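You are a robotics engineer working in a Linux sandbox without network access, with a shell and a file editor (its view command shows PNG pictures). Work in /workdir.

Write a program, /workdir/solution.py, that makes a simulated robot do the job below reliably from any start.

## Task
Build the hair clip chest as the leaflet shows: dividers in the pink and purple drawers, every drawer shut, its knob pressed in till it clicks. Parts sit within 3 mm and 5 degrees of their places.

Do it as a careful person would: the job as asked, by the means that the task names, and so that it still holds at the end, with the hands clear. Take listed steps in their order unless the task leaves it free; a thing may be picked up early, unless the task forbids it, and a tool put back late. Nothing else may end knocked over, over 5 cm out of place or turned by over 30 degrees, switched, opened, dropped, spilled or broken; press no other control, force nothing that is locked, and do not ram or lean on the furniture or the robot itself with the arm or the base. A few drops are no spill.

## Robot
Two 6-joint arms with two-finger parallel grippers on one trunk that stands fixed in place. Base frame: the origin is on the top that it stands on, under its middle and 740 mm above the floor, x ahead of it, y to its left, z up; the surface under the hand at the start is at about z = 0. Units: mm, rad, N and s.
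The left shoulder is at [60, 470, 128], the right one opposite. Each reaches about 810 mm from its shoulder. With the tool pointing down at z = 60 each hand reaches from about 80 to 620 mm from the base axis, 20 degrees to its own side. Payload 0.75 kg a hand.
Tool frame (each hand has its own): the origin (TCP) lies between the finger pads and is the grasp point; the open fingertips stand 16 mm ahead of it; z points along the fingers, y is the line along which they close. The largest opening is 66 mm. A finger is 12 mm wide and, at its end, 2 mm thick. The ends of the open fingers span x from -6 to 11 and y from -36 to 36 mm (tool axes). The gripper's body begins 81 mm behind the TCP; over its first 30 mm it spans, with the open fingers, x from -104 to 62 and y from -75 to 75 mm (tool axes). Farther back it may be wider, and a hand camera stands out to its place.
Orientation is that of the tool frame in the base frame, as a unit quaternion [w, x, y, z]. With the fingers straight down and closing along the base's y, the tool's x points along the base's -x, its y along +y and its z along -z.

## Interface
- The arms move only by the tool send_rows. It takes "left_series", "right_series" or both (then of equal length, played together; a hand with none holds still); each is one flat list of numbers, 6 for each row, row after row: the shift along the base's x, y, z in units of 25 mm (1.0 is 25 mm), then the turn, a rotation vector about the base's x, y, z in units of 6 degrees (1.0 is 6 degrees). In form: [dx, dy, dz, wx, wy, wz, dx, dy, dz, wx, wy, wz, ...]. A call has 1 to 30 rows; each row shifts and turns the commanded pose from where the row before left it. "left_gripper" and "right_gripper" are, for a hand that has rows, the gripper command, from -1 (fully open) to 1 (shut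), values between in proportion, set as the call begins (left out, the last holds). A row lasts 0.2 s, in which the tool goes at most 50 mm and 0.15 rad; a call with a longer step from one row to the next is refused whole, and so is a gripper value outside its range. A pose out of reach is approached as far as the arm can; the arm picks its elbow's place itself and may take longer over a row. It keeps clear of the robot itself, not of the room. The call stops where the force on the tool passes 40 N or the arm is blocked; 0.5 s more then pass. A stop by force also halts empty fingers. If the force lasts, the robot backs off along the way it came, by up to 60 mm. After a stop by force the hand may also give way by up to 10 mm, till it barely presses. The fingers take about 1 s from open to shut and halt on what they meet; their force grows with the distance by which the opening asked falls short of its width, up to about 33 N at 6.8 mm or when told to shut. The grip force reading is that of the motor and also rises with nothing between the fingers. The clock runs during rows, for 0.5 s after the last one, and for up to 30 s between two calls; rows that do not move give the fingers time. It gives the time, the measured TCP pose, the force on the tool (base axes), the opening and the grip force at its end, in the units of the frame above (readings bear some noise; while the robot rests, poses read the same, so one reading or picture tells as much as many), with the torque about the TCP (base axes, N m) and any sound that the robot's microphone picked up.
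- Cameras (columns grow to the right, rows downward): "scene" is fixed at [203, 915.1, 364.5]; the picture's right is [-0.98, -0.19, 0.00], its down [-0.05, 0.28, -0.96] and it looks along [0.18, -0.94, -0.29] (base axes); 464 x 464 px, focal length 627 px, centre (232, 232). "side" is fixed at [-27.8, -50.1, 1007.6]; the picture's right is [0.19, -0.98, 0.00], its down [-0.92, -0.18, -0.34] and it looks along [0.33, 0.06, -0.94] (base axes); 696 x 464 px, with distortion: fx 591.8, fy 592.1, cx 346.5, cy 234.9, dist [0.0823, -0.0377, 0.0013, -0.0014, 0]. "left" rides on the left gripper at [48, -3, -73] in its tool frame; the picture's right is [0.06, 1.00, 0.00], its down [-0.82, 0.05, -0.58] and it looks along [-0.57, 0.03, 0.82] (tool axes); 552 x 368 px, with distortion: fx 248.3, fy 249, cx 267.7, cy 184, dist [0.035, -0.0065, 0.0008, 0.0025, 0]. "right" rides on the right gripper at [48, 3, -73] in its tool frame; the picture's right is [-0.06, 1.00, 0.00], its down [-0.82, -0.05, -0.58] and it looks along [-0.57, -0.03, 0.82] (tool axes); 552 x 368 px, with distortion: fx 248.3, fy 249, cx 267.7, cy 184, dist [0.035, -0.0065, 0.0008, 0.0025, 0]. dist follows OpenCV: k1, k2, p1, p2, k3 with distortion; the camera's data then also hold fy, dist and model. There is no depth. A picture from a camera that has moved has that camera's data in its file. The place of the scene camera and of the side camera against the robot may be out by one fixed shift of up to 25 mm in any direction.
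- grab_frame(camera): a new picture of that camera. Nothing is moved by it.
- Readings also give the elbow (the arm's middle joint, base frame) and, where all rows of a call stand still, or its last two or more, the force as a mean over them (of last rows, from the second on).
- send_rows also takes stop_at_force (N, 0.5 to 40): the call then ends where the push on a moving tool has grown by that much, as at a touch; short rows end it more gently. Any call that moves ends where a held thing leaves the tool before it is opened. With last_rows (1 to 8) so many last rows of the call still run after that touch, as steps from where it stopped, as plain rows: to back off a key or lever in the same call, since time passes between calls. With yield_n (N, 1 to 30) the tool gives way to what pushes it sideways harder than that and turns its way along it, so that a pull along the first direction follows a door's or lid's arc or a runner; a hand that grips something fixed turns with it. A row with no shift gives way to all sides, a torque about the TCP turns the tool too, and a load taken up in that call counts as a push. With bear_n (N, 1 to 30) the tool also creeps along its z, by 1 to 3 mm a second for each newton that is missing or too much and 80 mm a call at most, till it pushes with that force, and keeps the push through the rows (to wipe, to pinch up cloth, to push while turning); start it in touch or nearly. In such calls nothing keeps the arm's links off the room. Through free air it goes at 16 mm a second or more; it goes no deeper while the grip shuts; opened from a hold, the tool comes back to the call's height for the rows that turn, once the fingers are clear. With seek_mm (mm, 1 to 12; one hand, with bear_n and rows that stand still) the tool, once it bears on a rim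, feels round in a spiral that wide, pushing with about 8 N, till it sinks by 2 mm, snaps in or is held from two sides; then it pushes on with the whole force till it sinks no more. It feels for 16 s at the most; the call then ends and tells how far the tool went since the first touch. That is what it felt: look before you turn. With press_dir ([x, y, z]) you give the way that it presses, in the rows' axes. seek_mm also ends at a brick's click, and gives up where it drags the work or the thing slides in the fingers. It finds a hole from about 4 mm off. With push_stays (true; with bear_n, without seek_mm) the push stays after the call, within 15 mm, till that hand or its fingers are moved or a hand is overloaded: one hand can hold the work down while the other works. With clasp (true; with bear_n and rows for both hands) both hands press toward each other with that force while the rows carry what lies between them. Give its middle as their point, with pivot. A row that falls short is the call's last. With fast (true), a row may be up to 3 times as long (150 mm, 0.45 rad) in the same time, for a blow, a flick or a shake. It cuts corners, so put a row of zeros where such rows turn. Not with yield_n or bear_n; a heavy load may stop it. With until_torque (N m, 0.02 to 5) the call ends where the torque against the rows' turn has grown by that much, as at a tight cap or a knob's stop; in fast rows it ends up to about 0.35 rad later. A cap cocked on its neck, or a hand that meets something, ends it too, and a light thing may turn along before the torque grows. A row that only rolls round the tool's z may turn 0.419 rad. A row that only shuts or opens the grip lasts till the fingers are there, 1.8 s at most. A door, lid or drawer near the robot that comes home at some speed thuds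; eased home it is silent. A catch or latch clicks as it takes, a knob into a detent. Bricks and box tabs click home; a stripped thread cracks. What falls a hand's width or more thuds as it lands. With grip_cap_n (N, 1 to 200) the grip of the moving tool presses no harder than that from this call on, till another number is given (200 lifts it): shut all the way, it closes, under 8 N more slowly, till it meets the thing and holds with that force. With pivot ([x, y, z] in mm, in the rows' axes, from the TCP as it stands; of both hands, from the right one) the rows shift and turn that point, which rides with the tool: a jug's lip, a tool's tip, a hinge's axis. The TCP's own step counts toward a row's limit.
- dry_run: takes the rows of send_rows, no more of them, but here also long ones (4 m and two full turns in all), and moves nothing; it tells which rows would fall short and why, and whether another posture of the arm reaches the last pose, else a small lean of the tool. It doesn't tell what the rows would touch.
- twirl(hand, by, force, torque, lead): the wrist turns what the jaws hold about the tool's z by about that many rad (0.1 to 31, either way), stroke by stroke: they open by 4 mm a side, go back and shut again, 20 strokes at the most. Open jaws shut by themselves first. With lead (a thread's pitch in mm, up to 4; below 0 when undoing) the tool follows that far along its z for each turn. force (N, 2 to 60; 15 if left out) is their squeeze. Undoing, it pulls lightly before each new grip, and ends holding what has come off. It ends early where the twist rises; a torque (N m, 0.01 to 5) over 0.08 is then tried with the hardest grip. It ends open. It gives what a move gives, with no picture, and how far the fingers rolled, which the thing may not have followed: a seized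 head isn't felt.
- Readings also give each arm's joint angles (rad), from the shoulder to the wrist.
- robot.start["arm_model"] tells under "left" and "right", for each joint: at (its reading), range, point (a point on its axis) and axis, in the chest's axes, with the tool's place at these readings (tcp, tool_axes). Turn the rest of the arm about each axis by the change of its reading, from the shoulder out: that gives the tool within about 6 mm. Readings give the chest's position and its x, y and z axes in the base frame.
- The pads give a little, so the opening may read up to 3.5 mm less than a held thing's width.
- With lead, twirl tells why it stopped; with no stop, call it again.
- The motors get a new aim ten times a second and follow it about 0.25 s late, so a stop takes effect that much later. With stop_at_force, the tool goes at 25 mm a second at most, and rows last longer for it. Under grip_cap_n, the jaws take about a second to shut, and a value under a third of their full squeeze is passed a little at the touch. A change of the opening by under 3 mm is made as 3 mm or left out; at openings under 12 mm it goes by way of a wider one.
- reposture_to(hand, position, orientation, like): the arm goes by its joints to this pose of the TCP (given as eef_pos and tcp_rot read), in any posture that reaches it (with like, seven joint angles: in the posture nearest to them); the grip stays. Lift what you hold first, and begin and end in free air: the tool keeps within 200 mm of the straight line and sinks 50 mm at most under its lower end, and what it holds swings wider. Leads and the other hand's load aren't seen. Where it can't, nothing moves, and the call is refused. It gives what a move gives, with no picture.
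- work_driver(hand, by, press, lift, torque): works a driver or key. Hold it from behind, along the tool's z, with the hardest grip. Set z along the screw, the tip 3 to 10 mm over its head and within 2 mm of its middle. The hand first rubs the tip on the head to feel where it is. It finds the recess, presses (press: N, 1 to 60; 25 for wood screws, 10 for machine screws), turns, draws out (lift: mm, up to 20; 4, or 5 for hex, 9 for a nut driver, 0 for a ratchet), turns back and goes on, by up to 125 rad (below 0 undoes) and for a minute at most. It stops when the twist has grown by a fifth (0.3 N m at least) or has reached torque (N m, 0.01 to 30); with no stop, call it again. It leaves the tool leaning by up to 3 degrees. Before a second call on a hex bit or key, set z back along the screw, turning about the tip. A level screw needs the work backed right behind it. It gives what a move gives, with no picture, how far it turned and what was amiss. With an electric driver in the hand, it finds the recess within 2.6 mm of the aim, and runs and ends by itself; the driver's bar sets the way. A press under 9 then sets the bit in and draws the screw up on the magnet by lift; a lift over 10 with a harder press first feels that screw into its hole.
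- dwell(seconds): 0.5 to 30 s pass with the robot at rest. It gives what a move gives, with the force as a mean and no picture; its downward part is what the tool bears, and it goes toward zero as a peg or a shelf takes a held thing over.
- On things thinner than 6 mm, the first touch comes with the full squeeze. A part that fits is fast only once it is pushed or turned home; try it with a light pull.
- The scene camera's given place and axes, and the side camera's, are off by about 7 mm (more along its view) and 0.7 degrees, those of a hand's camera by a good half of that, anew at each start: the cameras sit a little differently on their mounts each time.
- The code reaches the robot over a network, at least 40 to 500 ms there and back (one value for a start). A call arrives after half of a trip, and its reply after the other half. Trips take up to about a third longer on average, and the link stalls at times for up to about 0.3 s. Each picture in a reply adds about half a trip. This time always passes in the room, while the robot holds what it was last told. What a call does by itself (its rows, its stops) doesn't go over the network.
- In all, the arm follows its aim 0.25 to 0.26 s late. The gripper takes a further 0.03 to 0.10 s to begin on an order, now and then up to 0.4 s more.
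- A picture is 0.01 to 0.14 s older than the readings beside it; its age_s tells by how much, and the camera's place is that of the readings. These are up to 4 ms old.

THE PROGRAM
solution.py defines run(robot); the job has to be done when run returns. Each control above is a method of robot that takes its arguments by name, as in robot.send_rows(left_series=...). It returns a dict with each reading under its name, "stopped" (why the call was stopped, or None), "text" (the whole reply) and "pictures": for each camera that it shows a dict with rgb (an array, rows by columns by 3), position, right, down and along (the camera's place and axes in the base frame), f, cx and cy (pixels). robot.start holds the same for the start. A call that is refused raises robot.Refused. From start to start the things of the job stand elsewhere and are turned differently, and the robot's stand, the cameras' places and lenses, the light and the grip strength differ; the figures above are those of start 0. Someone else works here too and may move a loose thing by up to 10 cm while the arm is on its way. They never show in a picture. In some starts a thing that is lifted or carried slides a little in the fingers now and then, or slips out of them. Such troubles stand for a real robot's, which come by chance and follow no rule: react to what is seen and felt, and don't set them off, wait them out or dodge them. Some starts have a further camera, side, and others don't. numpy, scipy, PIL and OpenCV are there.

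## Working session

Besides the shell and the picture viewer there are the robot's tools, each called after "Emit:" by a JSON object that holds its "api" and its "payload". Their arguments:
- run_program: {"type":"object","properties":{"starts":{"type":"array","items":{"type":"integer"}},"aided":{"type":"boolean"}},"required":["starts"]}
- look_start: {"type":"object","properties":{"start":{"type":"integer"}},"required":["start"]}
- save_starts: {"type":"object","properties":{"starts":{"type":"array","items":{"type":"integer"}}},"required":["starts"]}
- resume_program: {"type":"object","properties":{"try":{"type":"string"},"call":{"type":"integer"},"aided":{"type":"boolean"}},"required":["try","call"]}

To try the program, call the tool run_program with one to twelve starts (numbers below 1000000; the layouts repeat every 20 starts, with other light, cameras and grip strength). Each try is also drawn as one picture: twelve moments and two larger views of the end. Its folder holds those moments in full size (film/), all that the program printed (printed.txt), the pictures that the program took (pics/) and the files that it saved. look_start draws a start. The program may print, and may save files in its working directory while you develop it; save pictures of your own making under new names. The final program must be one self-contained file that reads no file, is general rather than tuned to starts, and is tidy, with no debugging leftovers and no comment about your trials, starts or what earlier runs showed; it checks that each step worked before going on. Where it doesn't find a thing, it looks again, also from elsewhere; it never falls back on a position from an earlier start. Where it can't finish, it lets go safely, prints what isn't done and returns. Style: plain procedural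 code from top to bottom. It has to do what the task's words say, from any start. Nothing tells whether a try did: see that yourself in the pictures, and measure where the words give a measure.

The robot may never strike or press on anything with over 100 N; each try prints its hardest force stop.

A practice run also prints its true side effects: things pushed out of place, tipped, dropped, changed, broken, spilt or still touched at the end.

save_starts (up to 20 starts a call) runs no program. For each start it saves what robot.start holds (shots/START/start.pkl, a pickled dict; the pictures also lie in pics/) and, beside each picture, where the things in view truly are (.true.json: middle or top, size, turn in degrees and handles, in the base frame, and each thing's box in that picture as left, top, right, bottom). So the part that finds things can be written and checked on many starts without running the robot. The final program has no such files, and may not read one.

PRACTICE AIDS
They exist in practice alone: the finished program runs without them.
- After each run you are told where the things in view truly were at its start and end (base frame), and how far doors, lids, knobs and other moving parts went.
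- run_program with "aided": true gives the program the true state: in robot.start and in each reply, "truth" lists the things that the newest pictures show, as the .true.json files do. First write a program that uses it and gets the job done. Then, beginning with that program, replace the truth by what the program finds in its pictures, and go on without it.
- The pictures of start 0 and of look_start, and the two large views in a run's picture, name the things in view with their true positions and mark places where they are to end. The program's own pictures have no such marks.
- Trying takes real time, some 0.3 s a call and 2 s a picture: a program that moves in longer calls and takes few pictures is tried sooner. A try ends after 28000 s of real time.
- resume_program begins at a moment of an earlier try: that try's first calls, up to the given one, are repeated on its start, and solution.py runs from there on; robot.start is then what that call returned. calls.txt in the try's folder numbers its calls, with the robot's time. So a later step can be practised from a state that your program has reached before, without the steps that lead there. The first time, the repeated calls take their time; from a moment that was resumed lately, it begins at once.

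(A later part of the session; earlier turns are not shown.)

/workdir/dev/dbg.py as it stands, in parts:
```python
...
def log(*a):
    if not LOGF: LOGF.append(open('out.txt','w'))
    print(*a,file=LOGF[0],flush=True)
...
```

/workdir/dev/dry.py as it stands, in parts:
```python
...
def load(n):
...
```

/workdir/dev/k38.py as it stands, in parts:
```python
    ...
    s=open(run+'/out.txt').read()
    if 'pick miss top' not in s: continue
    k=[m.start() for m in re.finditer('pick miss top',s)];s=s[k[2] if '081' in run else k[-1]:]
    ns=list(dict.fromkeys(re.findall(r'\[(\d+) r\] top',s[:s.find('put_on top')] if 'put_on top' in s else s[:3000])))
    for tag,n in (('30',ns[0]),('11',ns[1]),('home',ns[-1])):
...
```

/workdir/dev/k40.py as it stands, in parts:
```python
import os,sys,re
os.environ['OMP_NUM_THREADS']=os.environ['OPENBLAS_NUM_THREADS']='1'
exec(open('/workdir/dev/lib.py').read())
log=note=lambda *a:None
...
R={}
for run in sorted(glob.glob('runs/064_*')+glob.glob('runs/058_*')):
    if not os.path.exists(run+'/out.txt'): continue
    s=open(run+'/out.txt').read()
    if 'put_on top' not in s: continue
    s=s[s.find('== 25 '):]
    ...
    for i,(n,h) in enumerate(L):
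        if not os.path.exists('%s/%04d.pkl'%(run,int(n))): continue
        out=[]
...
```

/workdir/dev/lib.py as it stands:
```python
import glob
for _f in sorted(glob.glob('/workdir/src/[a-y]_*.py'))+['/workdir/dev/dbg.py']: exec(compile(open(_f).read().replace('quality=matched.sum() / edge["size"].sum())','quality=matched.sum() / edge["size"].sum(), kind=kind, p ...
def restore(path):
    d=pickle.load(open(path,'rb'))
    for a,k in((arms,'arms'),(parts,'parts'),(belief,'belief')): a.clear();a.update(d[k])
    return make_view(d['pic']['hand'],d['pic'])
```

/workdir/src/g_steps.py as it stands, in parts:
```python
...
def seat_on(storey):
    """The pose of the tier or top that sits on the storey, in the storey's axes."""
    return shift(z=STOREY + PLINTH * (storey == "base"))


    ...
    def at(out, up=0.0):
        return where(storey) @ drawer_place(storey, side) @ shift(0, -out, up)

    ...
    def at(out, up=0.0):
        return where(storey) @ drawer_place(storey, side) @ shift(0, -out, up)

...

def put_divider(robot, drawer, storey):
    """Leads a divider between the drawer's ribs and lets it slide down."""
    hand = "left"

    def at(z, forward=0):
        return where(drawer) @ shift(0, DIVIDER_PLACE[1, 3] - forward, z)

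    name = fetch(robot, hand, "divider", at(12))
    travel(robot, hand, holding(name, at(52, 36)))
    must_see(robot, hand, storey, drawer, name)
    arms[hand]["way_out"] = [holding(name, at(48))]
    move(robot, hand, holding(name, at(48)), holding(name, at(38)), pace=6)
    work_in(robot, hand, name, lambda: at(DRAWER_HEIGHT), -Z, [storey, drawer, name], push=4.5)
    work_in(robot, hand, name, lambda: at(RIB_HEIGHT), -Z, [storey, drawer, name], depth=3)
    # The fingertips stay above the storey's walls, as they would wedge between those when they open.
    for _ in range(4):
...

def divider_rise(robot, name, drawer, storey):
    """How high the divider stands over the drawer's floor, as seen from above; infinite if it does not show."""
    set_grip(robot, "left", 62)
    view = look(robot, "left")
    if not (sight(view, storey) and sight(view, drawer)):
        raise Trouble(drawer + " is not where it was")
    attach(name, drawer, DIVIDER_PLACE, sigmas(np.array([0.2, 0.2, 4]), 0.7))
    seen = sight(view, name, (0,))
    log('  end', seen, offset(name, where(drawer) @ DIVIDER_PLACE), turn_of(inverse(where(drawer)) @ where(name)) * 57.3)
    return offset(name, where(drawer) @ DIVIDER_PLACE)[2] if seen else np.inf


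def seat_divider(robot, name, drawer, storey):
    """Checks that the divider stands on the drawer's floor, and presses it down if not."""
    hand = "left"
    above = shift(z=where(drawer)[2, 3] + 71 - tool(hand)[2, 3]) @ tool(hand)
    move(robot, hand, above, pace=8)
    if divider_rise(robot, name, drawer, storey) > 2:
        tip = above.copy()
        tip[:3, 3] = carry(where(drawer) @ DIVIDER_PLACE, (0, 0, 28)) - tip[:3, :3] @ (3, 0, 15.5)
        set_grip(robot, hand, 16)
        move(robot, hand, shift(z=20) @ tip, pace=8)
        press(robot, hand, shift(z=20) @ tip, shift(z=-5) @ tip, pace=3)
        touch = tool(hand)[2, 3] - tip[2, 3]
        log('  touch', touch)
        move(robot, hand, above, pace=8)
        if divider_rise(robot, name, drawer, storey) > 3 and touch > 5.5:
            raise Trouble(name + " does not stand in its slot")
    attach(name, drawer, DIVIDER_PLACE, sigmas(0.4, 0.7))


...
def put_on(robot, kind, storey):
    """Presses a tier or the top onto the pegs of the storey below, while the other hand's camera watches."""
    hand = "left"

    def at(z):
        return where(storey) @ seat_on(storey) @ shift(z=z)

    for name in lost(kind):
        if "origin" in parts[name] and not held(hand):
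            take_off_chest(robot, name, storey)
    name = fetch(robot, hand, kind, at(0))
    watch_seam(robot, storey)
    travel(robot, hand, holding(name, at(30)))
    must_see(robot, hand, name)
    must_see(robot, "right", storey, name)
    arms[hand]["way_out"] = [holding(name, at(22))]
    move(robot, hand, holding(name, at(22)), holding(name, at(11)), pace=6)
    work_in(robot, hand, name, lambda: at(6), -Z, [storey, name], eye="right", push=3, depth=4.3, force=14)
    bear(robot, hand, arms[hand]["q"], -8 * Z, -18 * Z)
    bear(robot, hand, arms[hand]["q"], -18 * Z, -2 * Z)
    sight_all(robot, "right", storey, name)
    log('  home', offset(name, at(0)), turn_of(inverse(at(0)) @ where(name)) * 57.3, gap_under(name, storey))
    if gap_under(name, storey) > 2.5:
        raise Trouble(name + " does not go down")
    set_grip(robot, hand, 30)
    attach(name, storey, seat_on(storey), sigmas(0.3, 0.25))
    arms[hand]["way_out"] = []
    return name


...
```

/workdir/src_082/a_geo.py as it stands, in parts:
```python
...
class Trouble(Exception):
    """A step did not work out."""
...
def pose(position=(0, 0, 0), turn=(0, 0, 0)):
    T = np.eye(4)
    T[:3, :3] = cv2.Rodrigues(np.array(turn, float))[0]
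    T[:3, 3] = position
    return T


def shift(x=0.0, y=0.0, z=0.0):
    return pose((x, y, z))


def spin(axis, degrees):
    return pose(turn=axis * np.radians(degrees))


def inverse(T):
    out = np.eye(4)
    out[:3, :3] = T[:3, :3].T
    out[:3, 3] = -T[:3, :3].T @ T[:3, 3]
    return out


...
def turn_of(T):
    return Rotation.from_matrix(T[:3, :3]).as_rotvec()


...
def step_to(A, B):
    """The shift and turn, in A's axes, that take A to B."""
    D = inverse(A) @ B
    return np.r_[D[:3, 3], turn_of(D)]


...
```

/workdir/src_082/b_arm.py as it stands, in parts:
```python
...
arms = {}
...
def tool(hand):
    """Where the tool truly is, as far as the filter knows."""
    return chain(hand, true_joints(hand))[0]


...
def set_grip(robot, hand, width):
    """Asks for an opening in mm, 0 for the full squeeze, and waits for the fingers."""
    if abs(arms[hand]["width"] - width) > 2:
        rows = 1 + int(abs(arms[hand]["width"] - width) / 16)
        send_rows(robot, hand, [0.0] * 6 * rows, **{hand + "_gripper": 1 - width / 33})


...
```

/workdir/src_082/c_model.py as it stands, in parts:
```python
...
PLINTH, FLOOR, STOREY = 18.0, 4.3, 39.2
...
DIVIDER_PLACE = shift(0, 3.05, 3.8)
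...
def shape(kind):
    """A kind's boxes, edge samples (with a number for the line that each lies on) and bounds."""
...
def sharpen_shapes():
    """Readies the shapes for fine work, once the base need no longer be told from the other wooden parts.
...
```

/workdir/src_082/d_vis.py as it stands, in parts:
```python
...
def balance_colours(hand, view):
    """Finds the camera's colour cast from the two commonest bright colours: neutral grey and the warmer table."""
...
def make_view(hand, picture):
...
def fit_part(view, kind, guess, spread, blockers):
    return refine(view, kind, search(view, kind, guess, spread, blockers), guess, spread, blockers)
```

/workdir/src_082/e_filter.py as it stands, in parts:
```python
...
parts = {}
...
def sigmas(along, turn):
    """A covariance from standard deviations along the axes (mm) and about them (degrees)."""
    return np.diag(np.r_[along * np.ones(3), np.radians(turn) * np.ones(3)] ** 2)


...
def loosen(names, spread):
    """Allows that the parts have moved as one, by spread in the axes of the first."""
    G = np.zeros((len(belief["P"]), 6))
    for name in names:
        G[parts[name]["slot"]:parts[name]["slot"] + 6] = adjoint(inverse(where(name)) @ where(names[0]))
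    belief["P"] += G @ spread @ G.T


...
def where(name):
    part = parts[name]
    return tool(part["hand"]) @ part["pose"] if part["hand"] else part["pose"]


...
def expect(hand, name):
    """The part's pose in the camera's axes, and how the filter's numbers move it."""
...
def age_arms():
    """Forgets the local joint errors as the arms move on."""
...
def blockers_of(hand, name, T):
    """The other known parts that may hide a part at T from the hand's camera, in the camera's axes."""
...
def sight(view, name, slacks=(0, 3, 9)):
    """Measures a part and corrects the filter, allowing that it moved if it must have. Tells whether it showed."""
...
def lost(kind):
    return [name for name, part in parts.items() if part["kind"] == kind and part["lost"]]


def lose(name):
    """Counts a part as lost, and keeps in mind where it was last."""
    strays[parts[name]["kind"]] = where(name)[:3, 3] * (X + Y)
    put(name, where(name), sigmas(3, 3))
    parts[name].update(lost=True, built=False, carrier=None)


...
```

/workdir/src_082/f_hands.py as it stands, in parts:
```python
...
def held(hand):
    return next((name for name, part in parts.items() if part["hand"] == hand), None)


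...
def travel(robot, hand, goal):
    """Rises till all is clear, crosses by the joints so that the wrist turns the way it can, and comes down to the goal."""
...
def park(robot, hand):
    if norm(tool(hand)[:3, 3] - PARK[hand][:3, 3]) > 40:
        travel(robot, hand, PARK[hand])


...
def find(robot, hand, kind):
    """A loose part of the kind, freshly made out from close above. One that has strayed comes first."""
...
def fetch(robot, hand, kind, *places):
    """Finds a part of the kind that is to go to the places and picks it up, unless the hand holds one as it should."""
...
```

View /workdir/v/a.jpg

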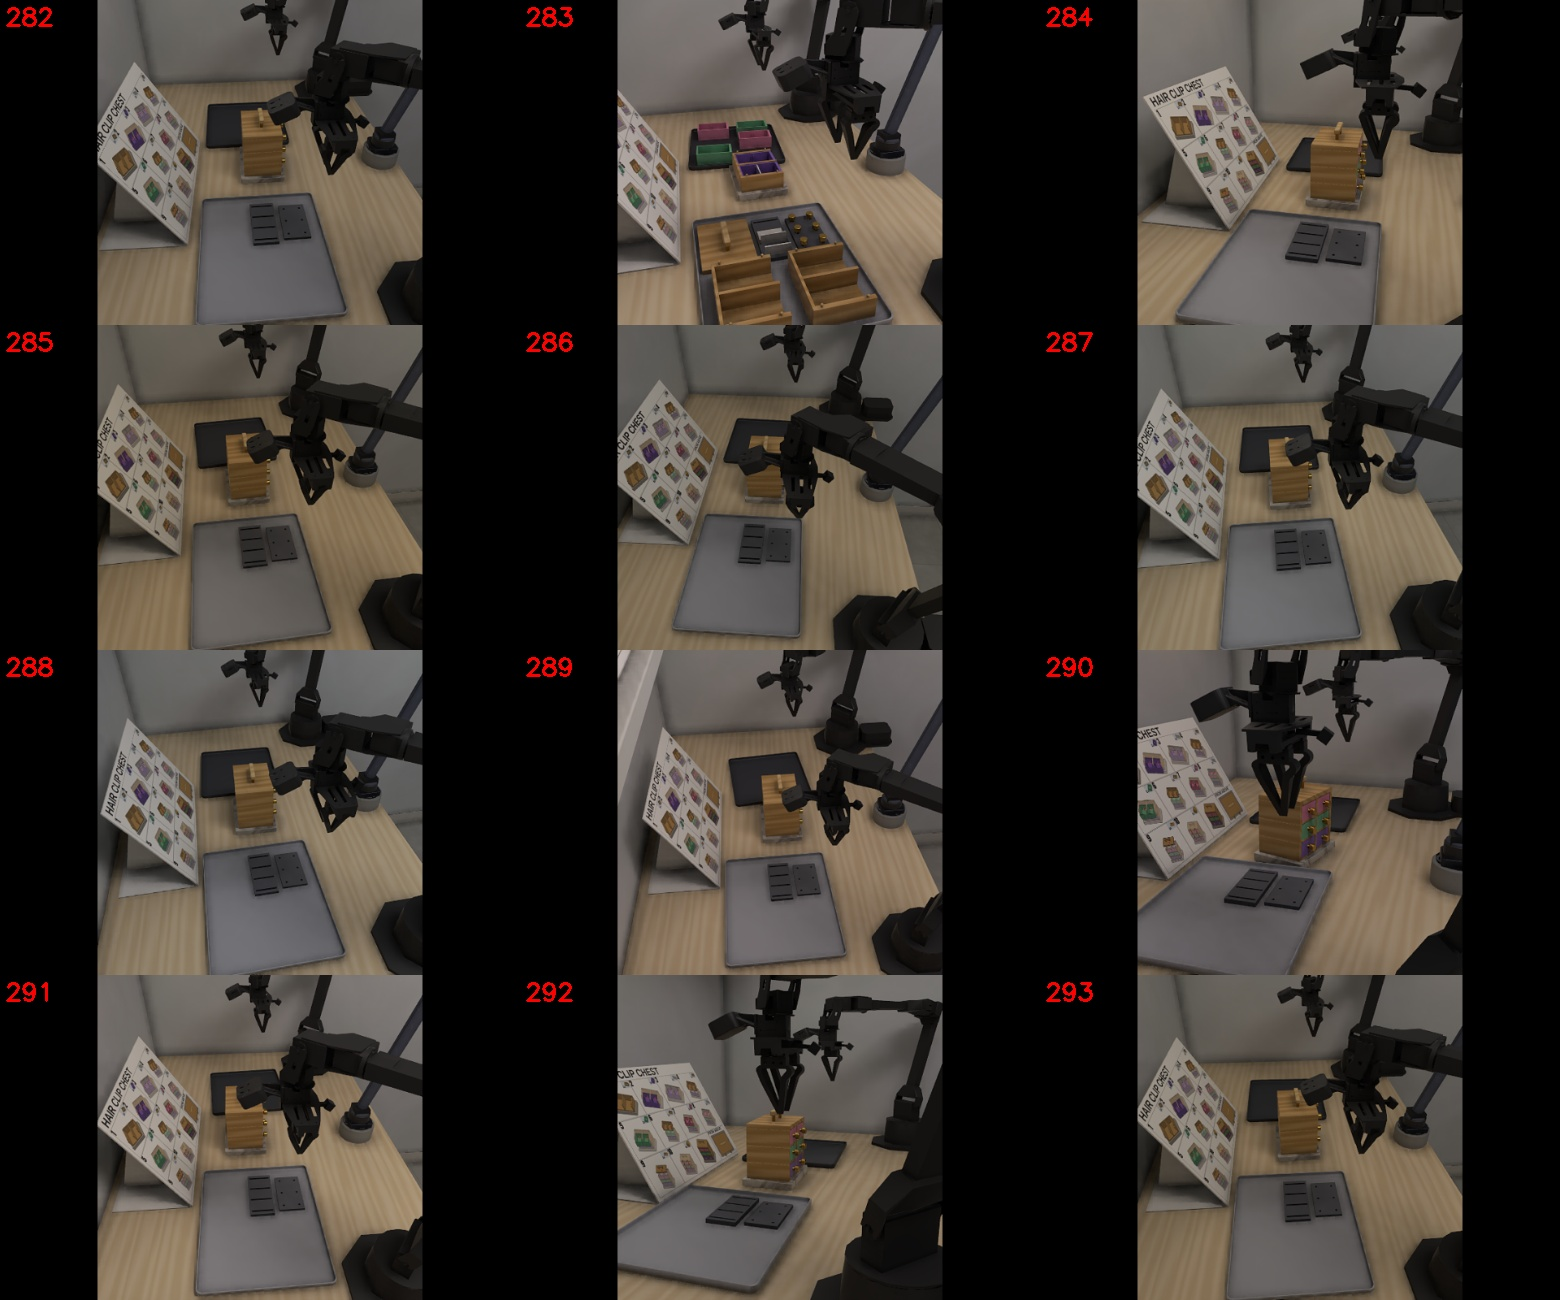

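```bash
cd /workdir && python3 - <<'EOF'
def sub(path, old, new):
    s=open(path).read(); assert s.count(old)==1,(path,old,s.count(old)); open(path,'w').write(s.replace(old,new))
g='src/g_steps.py'
sub('src/e_filter.py','''def lose(name):''','''def dropped(kind):
    """The lost parts of the kind that a hand has held before."""
    return [name for name in lost(kind) if "origin" in parts[name]]


def lose(name):''')
sub(g,'''    for name in lost(kind):
        if "origin" in parts[name] and not held(hand):
''','''    for name in dropped(kind):
        if not held(hand):
''')
s=open(g).read()
a=s.index('def divider_rise');b=s.index('def seat_divider');rise=s[a:b];s=s[:a]+s[b:]
s=s.replace('def put_divider',rise+'''def fell_into_slot(robot, name, drawer, storey):
    """Looks whether a dropped divider has slid down between the drawer's ribs by itself."""
    above = where(drawer) @ DIVIDER_PLACE @ parts[name]["grasp"]
    above[2, 3] = where(drawer)[2, 3] + OVER_DRAWER
    park(robot, "right")
    travel(robot, "left", above)
    if divider_rise(robot, name, drawer, storey) == np.inf:
        parts[name].update(lost=True, built=False, carrier=None)
    return parts[name]["built"]


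def put_divider''')
s=s.replace('def divider_rise','''# The hand's height over a drawer's foot when it looks at the divider's slot.
OVER_DRAWER = 71


def divider_rise''')
open(g,'w').write(s)
sub(g,'where(drawer)[2, 3] + 71 -','where(drawer)[2, 3] + OVER_DRAWER -')
sub(g,'''    name = fetch(robot, hand, "divider", at(12))''','''    for name in dropped("divider"):
        if not held(hand) and fell_into_slot(robot, name, drawer, storey):
            return name
    name = fetch(robot, hand, "divider", at(12))''')
import glob,re,numpy as np
Q=[float(m) for f in glob.glob('runs/0[4-8]*/out.txt') for m in re.findall(r'divider \d s0 q([\d.]+)[^\n]*\n(?:    moved[^\n]*\n)?  end (?:True|False)',open(f).read())]
print(len(Q),np.percentile(Q,[0,1,5,25,50]))
EOF
cat dev/x3.py > dev/x15.py && cat >> dev/x15.py <<'EOF'
UNTIL=9
N=dict(pick=0,work=0);_pick,_work=pick,work_in
def slip(robot):
    set_grip(robot,'left',53);move(robot,'left',shift(z=25)@tool('left'),pace=6);set_grip(robot,'left',0)
    log('== staged',N);raise Trouble('staged drop')
def pick(robot,hand,name,*a):
    _pick(robot,hand,name,*a)
    if name.startswith('divider'):
        N['pick']+=1
        if N['pick'] in (1,3):
            T=tool(hand);set_grip(robot,hand,62);move(robot,hand,shift(z=40)@T);set_grip(robot,hand,0);log('== staged rack');raise Trouble('staged drop')
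_move=move
def move(robot,hand,*g,**k):
    f=sys._getframe(1)
    if f.f_code is _pick.__code__ and held(hand) and held(hand).startswith('divider') and N['pick'] in (0,2): return
    _move(robot,hand,*g,**k)
def work_in(robot,hand,name,*a,**k):
    _work(robot,hand,name,*a,**k)
    if name.startswith('divider'):
        N['work']+=1
        if N['work'] in (2,3): slip(robot)
EOF
bash dev/mk.sh x15
```

```text
246 [0.49   0.69   0.72   0.8525 0.93  ]
```

Emit:
{"api": "run_program", "payload": {"starts": [283,290,291], "aided": true}}

```text
start 283: the program ran to its end; ended at 460 s after 245 calls; force stops 0; side effects: none; picture: runs/083_start283/film.png
truly, at the start (base frame, mm): clip chest base middle [403.0, 19.0, 32.0], turned -83.0 degrees; chest tier middle [307.0, 385.0, 27.0], turned -90.0 degrees; chest tier middle [439.0, 385.0, 27.0], turned -90.0 degrees; chest top middle [454.0, 228.0, 22.0], turned -90.0 degrees; purple chest drawer middle [426.0, -240.0, 21.0], turned -95.0 degrees; white drawer divider middle [366.0, 283.0, 19.0], turned 0.0 degrees; purple chest drawer middle [314.0, -144.0, 21.0], turned -95.0 degrees; white drawer divider middle [366.0, 248.0, 19.0], turned 0.0 degrees; green chest drawer middle [299.0, -315.0, 21.0], turned -95.0 degrees; green chest drawer middle [434.0, -154.0, 21.0], turned -95.0 degrees; pink chest drawer middle [307.0, -230.0, 21.0], turned -95.0 degrees; white drawer divider middle [366.0, 213.0, 19.0], turned 0.0 degrees; pink chest drawer middle [419.0, -326.0, 21.0], turned -95.0 degrees; white drawer divider middle [366.0, 178.0, 19.0], turned 0.0 degrees; drawer knob middle [275.0, 270.0, 16.0], turned 90.0 degrees; drawer knob middle [275.0, 230.0, 16.0], turned 90.0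 degrees
truly, at the end (base frame, mm): clip chest base middle [347.0, -5.0, 32.0], turned -90.0 degrees; chest tier middle [307.0, 385.0, 27.0], turned -90.0 degrees; chest tier middle [439.0, 385.0, 27.0], turned -90.0 degrees; chest top middle [454.0, 228.0, 22.0], turned -90.0 degrees; purple chest drawer middle [345.0, -37.0, 39.0], turned -90.0 degrees; white drawer divider middle [366.0, 283.0, 19.0], turned 0.0 degrees; purple chest drawer middle [345.0, 27.0, 39.0], turned -90.0 degrees; white drawer divider middle [366.0, 248.0, 19.0], turned 0.0 degrees; green chest drawer middle [299.0, -315.0, 21.0], turned -95.0 degrees; green chest drawer middle [434.0, -154.0, 21.0], turned -95.0 degrees; pink chest drawer middle [307.0, -230.0, 21.0], turned -95.0 degrees; white drawer divider middle [348.0, -36.0, 40.0], turned -90.0 degrees; pink chest drawer middle [419.0, -326.0, 21.0], turned -95.0 degrees; white drawer divider middle [348.0, 27.0, 40.0], turned -90.0 degrees; drawer knob middle [275.0, 270.0, 16.0], turned 90.0 degrees; drawer knob middle [275.0, 230.0, 16.0], turned 90.0 degrees
Trouble: staged drop
Trouble: staged drop
Trouble: staged drop
Trouble: staged drop

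start 290: the program ran to its end; ended at 495 s after 230 calls; force stops 0; side effects: none; picture: runs/083_start290/film.png
truly, at the start (base frame, mm): clip chest base middle [390.0, -69.0, 32.0], turned -167.0 degrees; chest tier middle [307.0, 285.0, 27.0], turned -90.0 degrees; chest tier middle [439.0, 285.0, 27.0], turned -90.0 degrees; chest top middle [454.0, 128.0, 22.0], turned -90.0 degrees; purple chest drawer middle [439.0, -347.0, 21.0], turned -90.0 degrees; white drawer divider middle [366.0, 183.0, 19.0], turned 0.0 degrees; purple chest drawer middle [319.0, -260.0, 21.0], turned -90.0 degrees; white drawer divider middle [366.0, 148.0, 19.0], turned 0.0 degrees; green chest drawer middle [318.0, -432.0, 21.0], turned -90.0 degrees; green chest drawer middle [439.0, -261.0, 21.0], turned -90.0 degrees; pink chest drawer middle [319.0, -346.0, 21.0], turned -90.0 degrees; white drawer divider middle [366.0, 113.0, 19.0], turned 0.0 degrees; pink chest drawer middle [438.0, -433.0, 21.0], turned -90.0 degrees; white drawer divider middle [366.0, 78.0, 19.0], turned 0.0 degrees; drawer knob middle [275.0, 170.0, 16.0], turned 90.0 degrees; drawer knob middle [275.0, 130.0, 16.0], turned 90.0 degrees
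truly, at the end (base frame, mm): clip chest base middle [339.0, -57.0, 32.0], turned -107.0 degrees; chest tier middle [307.0, 285.0, 27.0], turned -90.0 degrees; chest tier middle [439.0, 285.0, 27.0], turned -90.0 degrees; chest top middle [454.0, 128.0, 22.0], turned -90.0 degrees; purple chest drawer middle [327.0, -87.0, 39.0], turned -106.0 degrees; white drawer divider middle [366.0, 183.0, 19.0], turned 0.0 degrees; purple chest drawer middle [346.0, -25.0, 39.0], turned -107.0 degrees; white drawer divider middle [366.0, 148.0, 19.0], turned 0.0 degrees; green chest drawer middle [318.0, -432.0, 21.0], turned -90.0 degrees; green chest drawer middle [439.0, -261.0, 21.0], turned -90.0 degrees; pink chest drawer middle [319.0, -346.0, 21.0], turned -90.0 degrees; white drawer divider middle [330.0, -88.0, 40.0], turned 73.0 degrees; pink chest drawer middle [438.0, -433.0, 21.0], turned -90.0 degrees; white drawer divider middle [348.0, -26.0, 40.0], turned 74.0 degrees; drawer knob middle [275.0, 170.0, 16.0], turned 90.0 degrees; drawer knob middle [275.0, 130.0, 16.0], turned 90.0 degrees
Trouble: staged drop
Trouble: staged drop
Trouble: staged drop
Trouble: staged drop

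start 291: the program ran to its end; ended at 513 s after 278 calls; force stops 0; side effects: none; picture: runs/083_start291/film.png
truly, at the start (base frame, mm): clip chest base middle [338.0, 28.0, 32.0], turned -96.0 degrees; chest tier middle [257.0, 385.0, 27.0], turned -90.0 degrees; chest tier middle [389.0, 385.0, 27.0], turned -90.0 degrees; chest top middle [404.0, 228.0, 22.0], turned -90.0 degrees; purple chest drawer middle [381.0, -268.0, 21.0], turned -87.0 degrees; white drawer divider middle [316.0, 283.0, 19.0], turned 0.0 degrees; purple chest drawer middle [256.0, -188.0, 21.0], turned -87.0 degrees; white drawer divider middle [316.0, 248.0, 19.0], turned 0.0 degrees; green chest drawer middle [266.0, -360.0, 21.0], turned -87.0 degrees; green chest drawer middle [376.0, -182.0, 21.0], turned -87.0 degrees; pink chest drawer middle [261.0, -274.0, 21.0], turned -87.0 degrees; white drawer divider middle [316.0, 213.0, 19.0], turned 0.0 degrees; pink chest drawer middle [385.0, -353.0, 21.0], turned -87.0 degrees; white drawer divider middle [316.0, 178.0, 19.0], turned 0.0 degrees; drawer knob middle [225.0, 270.0, 16.0], turned 90.0 degrees; drawer knob middle [225.0, 230.0, 16.0], turned 90.0 degrees
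truly, at the end (base frame, mm): clip chest base middle [343.0, -6.0, 32.0], turned -91.0 degrees; chest tier middle [257.0, 385.0, 27.0], turned -90.0 degrees; chest tier middle [389.0, 385.0, 27.0], turned -90.0 degrees; chest top middle [404.0, 228.0, 22.0], turned -90.0 degrees; purple chest drawer middle [340.0, -37.0, 39.0], turned -91.0 degrees; white drawer divider middle [344.0, 26.0, 40.0], turned -91.0 degrees; purple chest drawer middle [341.0, 25.0, 39.0], turned -91.0 degrees; white drawer divider middle [316.0, 248.0, 19.0], turned 0.0 degrees; green chest drawer middle [266.0, -360.0, 21.0], turned -87.0 degrees; green chest drawer middle [376.0, -182.0, 21.0], turned -87.0 degrees; pink chest drawer middle [261.0, -274.0, 21.0], turned -87.0 degrees; white drawer divider middle [316.0, 213.0, 19.0], turned 0.0 degrees; pink chest drawer middle [385.0, -353.0, 21.0], turned -87.0 degrees; white drawer divider middle [343.0, -37.0, 40.0], turned 89.0 degrees; drawer knob middle [225.0, 270.0, 16.0], turned 90.0 degrees; drawer knob middle [225.0, 230.0, 16.0], turned 90.0 degrees
Trouble: staged drop
Trouble: staged drop
Trouble: staged drop
Trouble: staged drop
```

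```bash
cd /workdir && for s in 283 290 291; do grep -v "fr \|settle" runs/083_start$s/out.txt | grep -A8 "== staged" | grep "staged [r{]\|divider . s0\|  end" | cut -c1-60 | tr '\n' '|' | sed -E 's/ +/ /g; s/== /\n/g'; done; echo; python3 - <<'EOF'
import glob,os,itertools,cv2,numpy as np
for s in range(282,294):
    if s==283: continue
    F=sorted(glob.glob('runs/082_start%d/pics/*_*t.png'%s),key=lambda p:int(os.path.basename(p).split('_')[0]))
    G=[(k,list(v)) for k,v in itertools.groupby(F,key=lambda p:'r' if 'right' in p else 'l')]
    I=[i for i in range(2,len(G)) if G[i][0]=='r' and len(G[i][1])>=4 and len(G[i-1][1])==1 and len(G[i-2][1])<=2 and len(G[i][1])<14]
    print(s,[(os.path.basename(G[i][1][0]),[len(g[1]) for g in G[i:i+3]]) for i in I])
    if s==290:
        i=I[-1];P=G[i][1]+G[i+2][1]
        ims=[cv2.putText(cv2.resize(cv2.rotate(cv2.imread(p)[:200,140:440],cv2.ROTATE_180),None,fx=1.4,fy=1.4),os.path.basename(p)[:3],(5,25),0,.8,(0,0,255),2) for p in P[:12]]
        ims+=[ims[0]*0]*(-len(ims)%4);cv2.imwrite('v/a.jpg',np.vstack([np.hstack(ims[k:k+4]) for k in range(0,len(ims),4)]))
EOF
```

```text
staged rack| [125 l] divider 3 s0 q0.10 n5 chi19 [-0.31 0.01 1.83 | end False [0. 0. 0.] [0. 0. 0.]| [128 l] divider 1 s0 q0.93 n17 chi0 [-0.42 -0.17 0.02 -| [128 l] divider 2 s0 q0.94 n16 chi0 [-0.09 -0.14 -0.12 -|
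staged {'pick': 2, 'work': 2}| [176 l] divider 3 s0 q0.96 n51 chi2 [-0.24 0.05 -0.77 | end True [-0.12 -0.01 -0.59] [ 0.25 -0.52 0.06]|
staged rack| [209 l] divider 4 s0 q0.34 n23 chi23 [-0.81 0.31 15.09 | end False [0. 0. 0.] [0. 0. 0.]| [212 l] divider 1 s0 q0.93 n16 chi1 [ 0.23 -1.01 -0.22 -| [212 l] divider 2 s0 q0.95 n16 chi0 [ 0.05 -0.01 -0. -|
staged {'pick': 4, 'work': 3}| [243 l] divider 4 s0 q0.93 n54 chi4 [-0.27 0.65 -0.51 | end True [-0.11 0.18 -0.01] [ 0.3 -0.38 -0.05]|
staged rack| [119 l] divider 4 s0 q0.09 n4 chi7 [ 0.49 0.25 0.69 -0| end False [0. 0. 0.] [0. 0. 0.]| [122 l] divider 1 s0 q0.94 n16 chi2 [-0.68 1.57 -0.82 | [122 l] divider 2 s0 q0.92 n16 chi5 [ 1.05 -0.01 -0.74 -|
staged {'pick': 2, 'work': 2}| [160 l] divider 4 s0 q0.96 n55 chi3 [-0.03 0.6 -0.43 | end True [0. 0.22 0. ] [0.16 0.01 0.19]|
staged rack| [191 l] divider 1 s0 q0.26 n17 chi9 [-0.42 0.06 10.4 -| end False [0. 0. 0.] [0. 0. 0.]| [194 l] divider 2 s0 q0.94 n16 chi1 [ 0.04 0.16 -0.03 -| [194 l] divider 3 s0 q0.93 n16 chi1 [-0.05 0.01 -0.08 -|
staged {'pick': 4, 'work': 3}| [228 l] divider 1 s0 q0.84 n50 chi1 [ 0.13 0.38 -0.1 | end True [0.06 0.07 0.23] [0.43 0.2 0.05]|
staged rack| [136 l] divider 3 s0 q0.10 n4 chi12 [ 0.65 0.5 2.79 -| end False [0. 0. 0.] [0. 0. 0.]| [139 l] divider 1 s0 q0.88 n13 chi3 [-1.03 0.52 -0.81 | [139 l] divider 2 s0 q0.77 n13 chi2 [ 0.41 0.24 0.27 -|
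staged {'pick': 2, 'work': 2}| [199 l] divider 3 s0 q0.95 n50 chi4 [-0.31 0.31 -0. | end True [-0.16 0.15 0.18] [-0.03 -0.67 -0.32]|
staged rack| [230 l] divider 1 s0 q0.26 n18 chi20 [-0.25 0.55 14.74 | end False [0. 0. 0.] [0. 0. 0.]| [233 l] divider 2 s0 q0.81 n14 chi2 [ 0.44 0.44 0.23 | [233 l] divider 4 s0 q0.79 n14 chi1 [ 0.06 0.05 0. -|
staged {'pick': 4, 'work': 3}| [276 l] divider 1 s0 q0.94 n54 chi5 [-0.29 0.43 0.32 | end True [-0.15 0.15 0.49] [ 0.56 -0.53 -0.32]|
282 [('472_right.png', [6, 36])]
284 [('492_right.png', [5, 36])]
285 [('508_right.png', [6, 36])]
286 [('522_right.png', [6, 36])]
287 [('492_right.png', [5, 36])]
288 [('498_right.png', [5, 36])]
289 [('585_right.png', [5, 40, 1])]
290 [('495_right.png', [4, 1, 5])]
291 [('650_right.png', [5, 36])]
292 [('541_right.png', [5, 36])]
293 [('489_right.png', [5, 36])]
```

View /workdir/v/a.jpg

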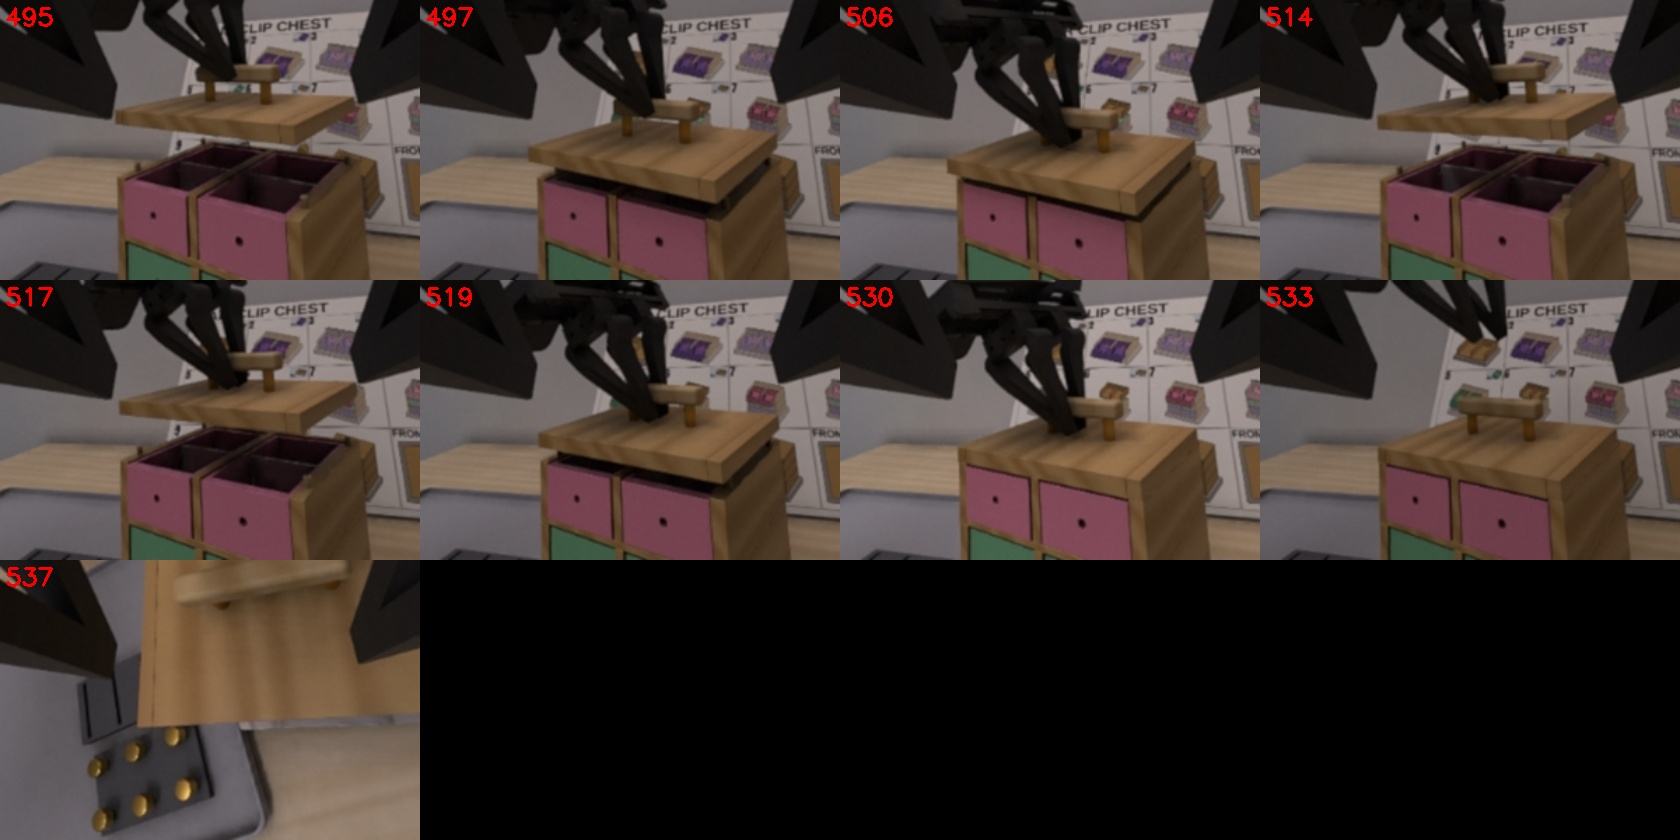

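```bash
cd /workdir && cat > dev/k41.py <<'EOF'
import os,sys,re
os.environ['OMP_NUM_THREADS']=os.environ['OPENBLAS_NUM_THREADS']='1'
exec(open('/workdir/dev/lib.py').read())
log=note=lambda *a:None
E0=shape('top')['edges'].copy();sharpen_shapes();E1=shape('top')['edges']
R={}
def nxt(run,n):
    d=pickle.load(open('%s/%04d.pkl'%(run,int(n)),'rb'))
    for h in arms: arms[h].update(q=d['arms'][h]['q'],width=d['arms'][h]['width'])
    age_arms();return make_view('right',d['pic'])
rel=lambda:step_to(where('tier 2')@seat_on('tier 2'),where('top'))*[1,1,1,57.3,57.3,57.3]
for run in sorted(glob.glob('runs/064_*')+glob.glob('runs/058_*')+glob.glob('runs/046_*')):
    if not os.path.exists(run+'/out.txt'): continue
    s=open(run+'/out.txt').read()
    if 'put_on top' not in s: continue
    s=s[s.rfind('pick miss top'):s.find('put_on top')]
    ns=list(dict.fromkeys(re.findall(r'\[(\d+) r\] top',s)))
    if not os.path.exists('%s/%04d.pkl'%(run,int(ns[0]))): continue
    out={}
    for tag,a,b,lo in (('old',E0,E0,0),('new',E1,E1,0),('skip',None,E1,0),('loose',E1,E1,1)):
        v=restore('%s/%04d.pkl'%(run,int(ns[0])))
        for p in parts.values(): p.setdefault('carrier',None)
        sight(v,'tier 2')
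        if a is not None: shape('top')['edges']=a;sight(v,'top')
        if lo: loosen(['top'],sigmas(1.5,0.7))
        v=nxt(run,ns[1]);shape('top')['edges']=b;sight(v,'tier 2');sight(v,'top');out[tag]=rel()
    for t in out: R.setdefault(t,[]).append(out[t]-out['old'])
    B=[np.array(x.split(),float) for x in re.findall(r'borne \[([^\]]*)\]',s)];Bf=[np.array(x.split(),float) for x in re.findall(r'before \[([^\]]*)\]',s)];Pr=[np.array(x.split(),float) for x in re.findall(r'pressed \[([^\]]*)\]',s)]
    if len(B)==1: R.setdefault('borne',[]).append(B[0]);R.setdefault('before',[]).append(Bf[0]);R.setdefault('pressed',[]).append(Pr[0])
    else: print(run,len(B),'new',out['new']-out['old'],'loose',out['loose']-out['old'],'last before',Bf[-1])
for t in R: A=np.array(R[t]);print(t,len(A),'mean',A.mean(0),'sd',A.std(0))
A=np.array(R['new'])-np.array(R['loose']);print('new-loose',A.mean(0),A.std(0))
EOF
timeout 400 python3 dev/k41.py
cat > dev/k42.py <<'EOF'
import os,sys,json
os.environ['OMP_NUM_THREADS']=os.environ['OPENBLAS_NUM_THREADS']='1'
exec(open('/workdir/dev/lib.py').read())
log=note=lambda *a:None
sharpen_shapes()
restore('runs/081_start172/0897.pkl');T0=expect('right','tier 2')[0];B0=[(k,inverse(T0)@p) for k,p in blockers_of('right','tier 2',T0) if k!='top']
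for s,c,ns in ((290,(335,-55,-106),((497,11),(506,6),(519,11),(530,0),(533,0))),):
  for n,z in ns:
    j=json.load(open('runs/082_start%d/pics/%d_right.json'%(s,n)));j['rgb']=cv2.imread('runs/082_start%d/pics/%d_right.png'%(s,n))[:,:,::-1].copy()
    C=np.eye(4);C[:3,:3]=np.array([j['right'],j['down'],j['along']]).T;C[:3,3]=j['position'];C=pose(C[:3,3],turn_of(C))
    if n==ns[0][0]:
        p=sorted(glob.glob('runs/082_start%d/pics/*_right.png'%s))[0];balance_colours('right',dict(j,rgb=cv2.imread(p)[:,:,::-1].copy()))
        T=inverse(C)@shift(c[0],c[1],96.4)@spin(Z,c[2])
    v=make_view('right',j)
    for sp in (8,3,2):
        f=fit_part(v,'tier',T,sigmas(sp,sp/3),[(k,T@p) for k,p in B0]+[('top',T@shift(z=STOREY+z))]);T=f['pose']
    g=fit_part(v,'top',T@shift(z=STOREY+z),sigmas(3,1),[('tier',T)])
    print(s,n,'%.2f %.2f'%(f['quality'],g['quality']),step_to(T@shift(z=STOREY),g['pose'])*[1,1,1,57,57,57])
EOF
python3 dev/k42.py
```

```text
runs/046_start112 2 new [ 0.05 -0.22  0.04 -0.02 -0.02 -0.01] loose [-0.08 -0.42  0.02 -0.04 -0.03  0.02] last before [ 0.16 -0.26  2.55]
runs/046_start115 5 new [0.03 0.04 0.03 0.04 0.   0.03] loose [-0.94  1.14 -0.44 -0.02  0.26  0.71] last before [0.39 1.22 2.94]
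runs/064_start179 2 new [ 0.01 -0.25  0.04 -0.05  0.02  0.02] loose [-0.05 -0.15 -0.02 -0.    0.05  0.14] last before [0.36 0.29 2.89]
old 30 mean [0. 0. 0. 0. 0. 0.] sd [0. 0. 0. 0. 0. 0.]
new 30 mean [ 0.02 -0.16  0.04 -0.01 -0.   -0.05] sd [0.05 0.12 0.03 0.02 0.01 0.09]
skip 30 mean [ 0.13 -0.27  0.11  0.06 -0.02 -0.07] sd [0.24 0.24 0.32 0.3  0.04 0.14]
loose 30 mean [ 0.06 -0.2   0.02  0.   -0.01 -0.02] sd [0.22 0.31 0.11 0.04 0.07 0.2 ]
borne 27 mean [-1.78 -0.52 -6.61] sd [0.5  0.66 0.27]
before 27 mean [-0.01  0.08  2.44] sd [0.23 0.31 0.52]
pressed 27 mean [-0.    0.27 -2.06] sd [0.6  0.52 1.72]
new-loose [-0.04  0.04  0.01 -0.01  0.01 -0.02] [0.21 0.24 0.1  0.04 0.06 0.16]
290 497 0.69 0.85 [ 1.84 -7.71 10.97 -0.59  0.47  0.33]
290 506 0.72 0.82 [ 0.35 -6.75  5.13 -0.06 -0.24  1.01]
290 519 0.72 0.81 [ 1.21 -2.42  8.83  0.81 -0.03 -0.38]
290 530 0.74 0.75 [-0.84 -0.02 -1.03 -0.14 -0.28  0.  ]
290 533 0.75 0.82 [-0.92  0.08 -1.12 -0.11 -0.28  0.02]
```

```bash
cd /workdir; ls; diff -r src src_082; wc -l src/*.py
```

```text
__pycache__
all_truth.txt
dev
final_047.py
final_059.py
final_065.py
final_066.py
final_071.py
final_072.py
final_076.py
final_079.py
final_082.py
pics
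runs
shots
solution.py
src
src_029
src_037
src_041
src_042
src_046
src_047
src_057
src_059
src_063
src_065
src_067
src_071
src_072
src_076
src_079
src_082
start0
v
diff -r src/e_filter.py src_082/e_filter.py
244,248d243
< def dropped(kind):
<     """The lost parts of the kind that a hand has held before."""
<     return [name for name in lost(kind) if "origin" in parts[name]]
< 
< 
diff -r src/g_steps.py src_082/g_steps.py
145,171d144
< # The hand's height over a drawer's foot when it looks at the divider's slot.
< OVER_DRAWER = 71
< 
< 
< def divider_rise(robot, name, drawer, storey):
<     """How high the divider stands over the drawer's floor, as seen from above; infinite if it does not show."""
<     set_grip(robot, "left", 62)
<     view = look(robot, "left")
<     if not (sight(view, storey) and sight(view, drawer)):
<         raise Trouble(drawer + " is not where it was")
<     attach(name, drawer, DIVIDER_PLACE, sigmas(np.array([0.2, 0.2, 4]), 0.7))
<     seen = sight(view, name, (0,))
<     log('  end', seen, offset(name, where(drawer) @ DIVIDER_PLACE), turn_of(inverse(where(drawer)) @ where(name)) * 57.3)
<     return offset(name, where(drawer) @ DIVIDER_PLACE)[2] if seen else np.inf
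< 
< 
< def fell_into_slot(robot, name, drawer, storey):
<     """Looks whether a dropped divider has slid down between the drawer's ribs by itself."""
<     above = where(drawer) @ DIVIDER_PLACE @ parts[name]["grasp"]
<     above[2, 3] = where(drawer)[2, 3] + OVER_DRAWER
<     park(robot, "right")
<     travel(robot, "left", above)
<     if divider_rise(robot, name, drawer, storey) == np.inf:
<         parts[name].update(lost=True, built=False, carrier=None)
<     return parts[name]["built"]
< 
< 
179,181d151
<     for name in dropped("divider"):
<         if not held(hand) and fell_into_slot(robot, name, drawer, storey):
<             return name
205a176,187
> def divider_rise(robot, name, drawer, storey):
>     """How high the divider stands over the drawer's floor, as seen from above; infinite if it does not show."""
>     set_grip(robot, "left", 62)
>     view = look(robot, "left")
>     if not (sight(view, storey) and sight(view, drawer)):
>         raise Trouble(drawer + " is not where it was")
>     attach(name, drawer, DIVIDER_PLACE, sigmas(np.array([0.2, 0.2, 4]), 0.7))
>     seen = sight(view, name, (0,))
>     log('  end', seen, offset(name, where(drawer) @ DIVIDER_PLACE), turn_of(inverse(where(drawer)) @ where(name)) * 57.3)
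>     return offset(name, where(drawer) @ DIVIDER_PLACE)[2] if seen else np.inf
> 
> 
209c191
<     above = shift(z=where(drawer)[2, 3] + OVER_DRAWER - tool(hand)[2, 3]) @ tool(hand)
---
>     above = shift(z=where(drawer)[2, 3] + 71 - tool(hand)[2, 3]) @ tool(hand)
293,294c275,276
<     for name in dropped(kind):
<         if not held(hand):
---
>     for name in lost(kind):
>         if "origin" in parts[name] and not held(hand):
    87 src/a_geo.py
   296 src/b_arm.py
   116 src/c_model.py
   295 src/d_vis.py
   406 src/e_filter.py
   544 src/f_hands.py
   543 src/g_steps.py
  2287 total
```

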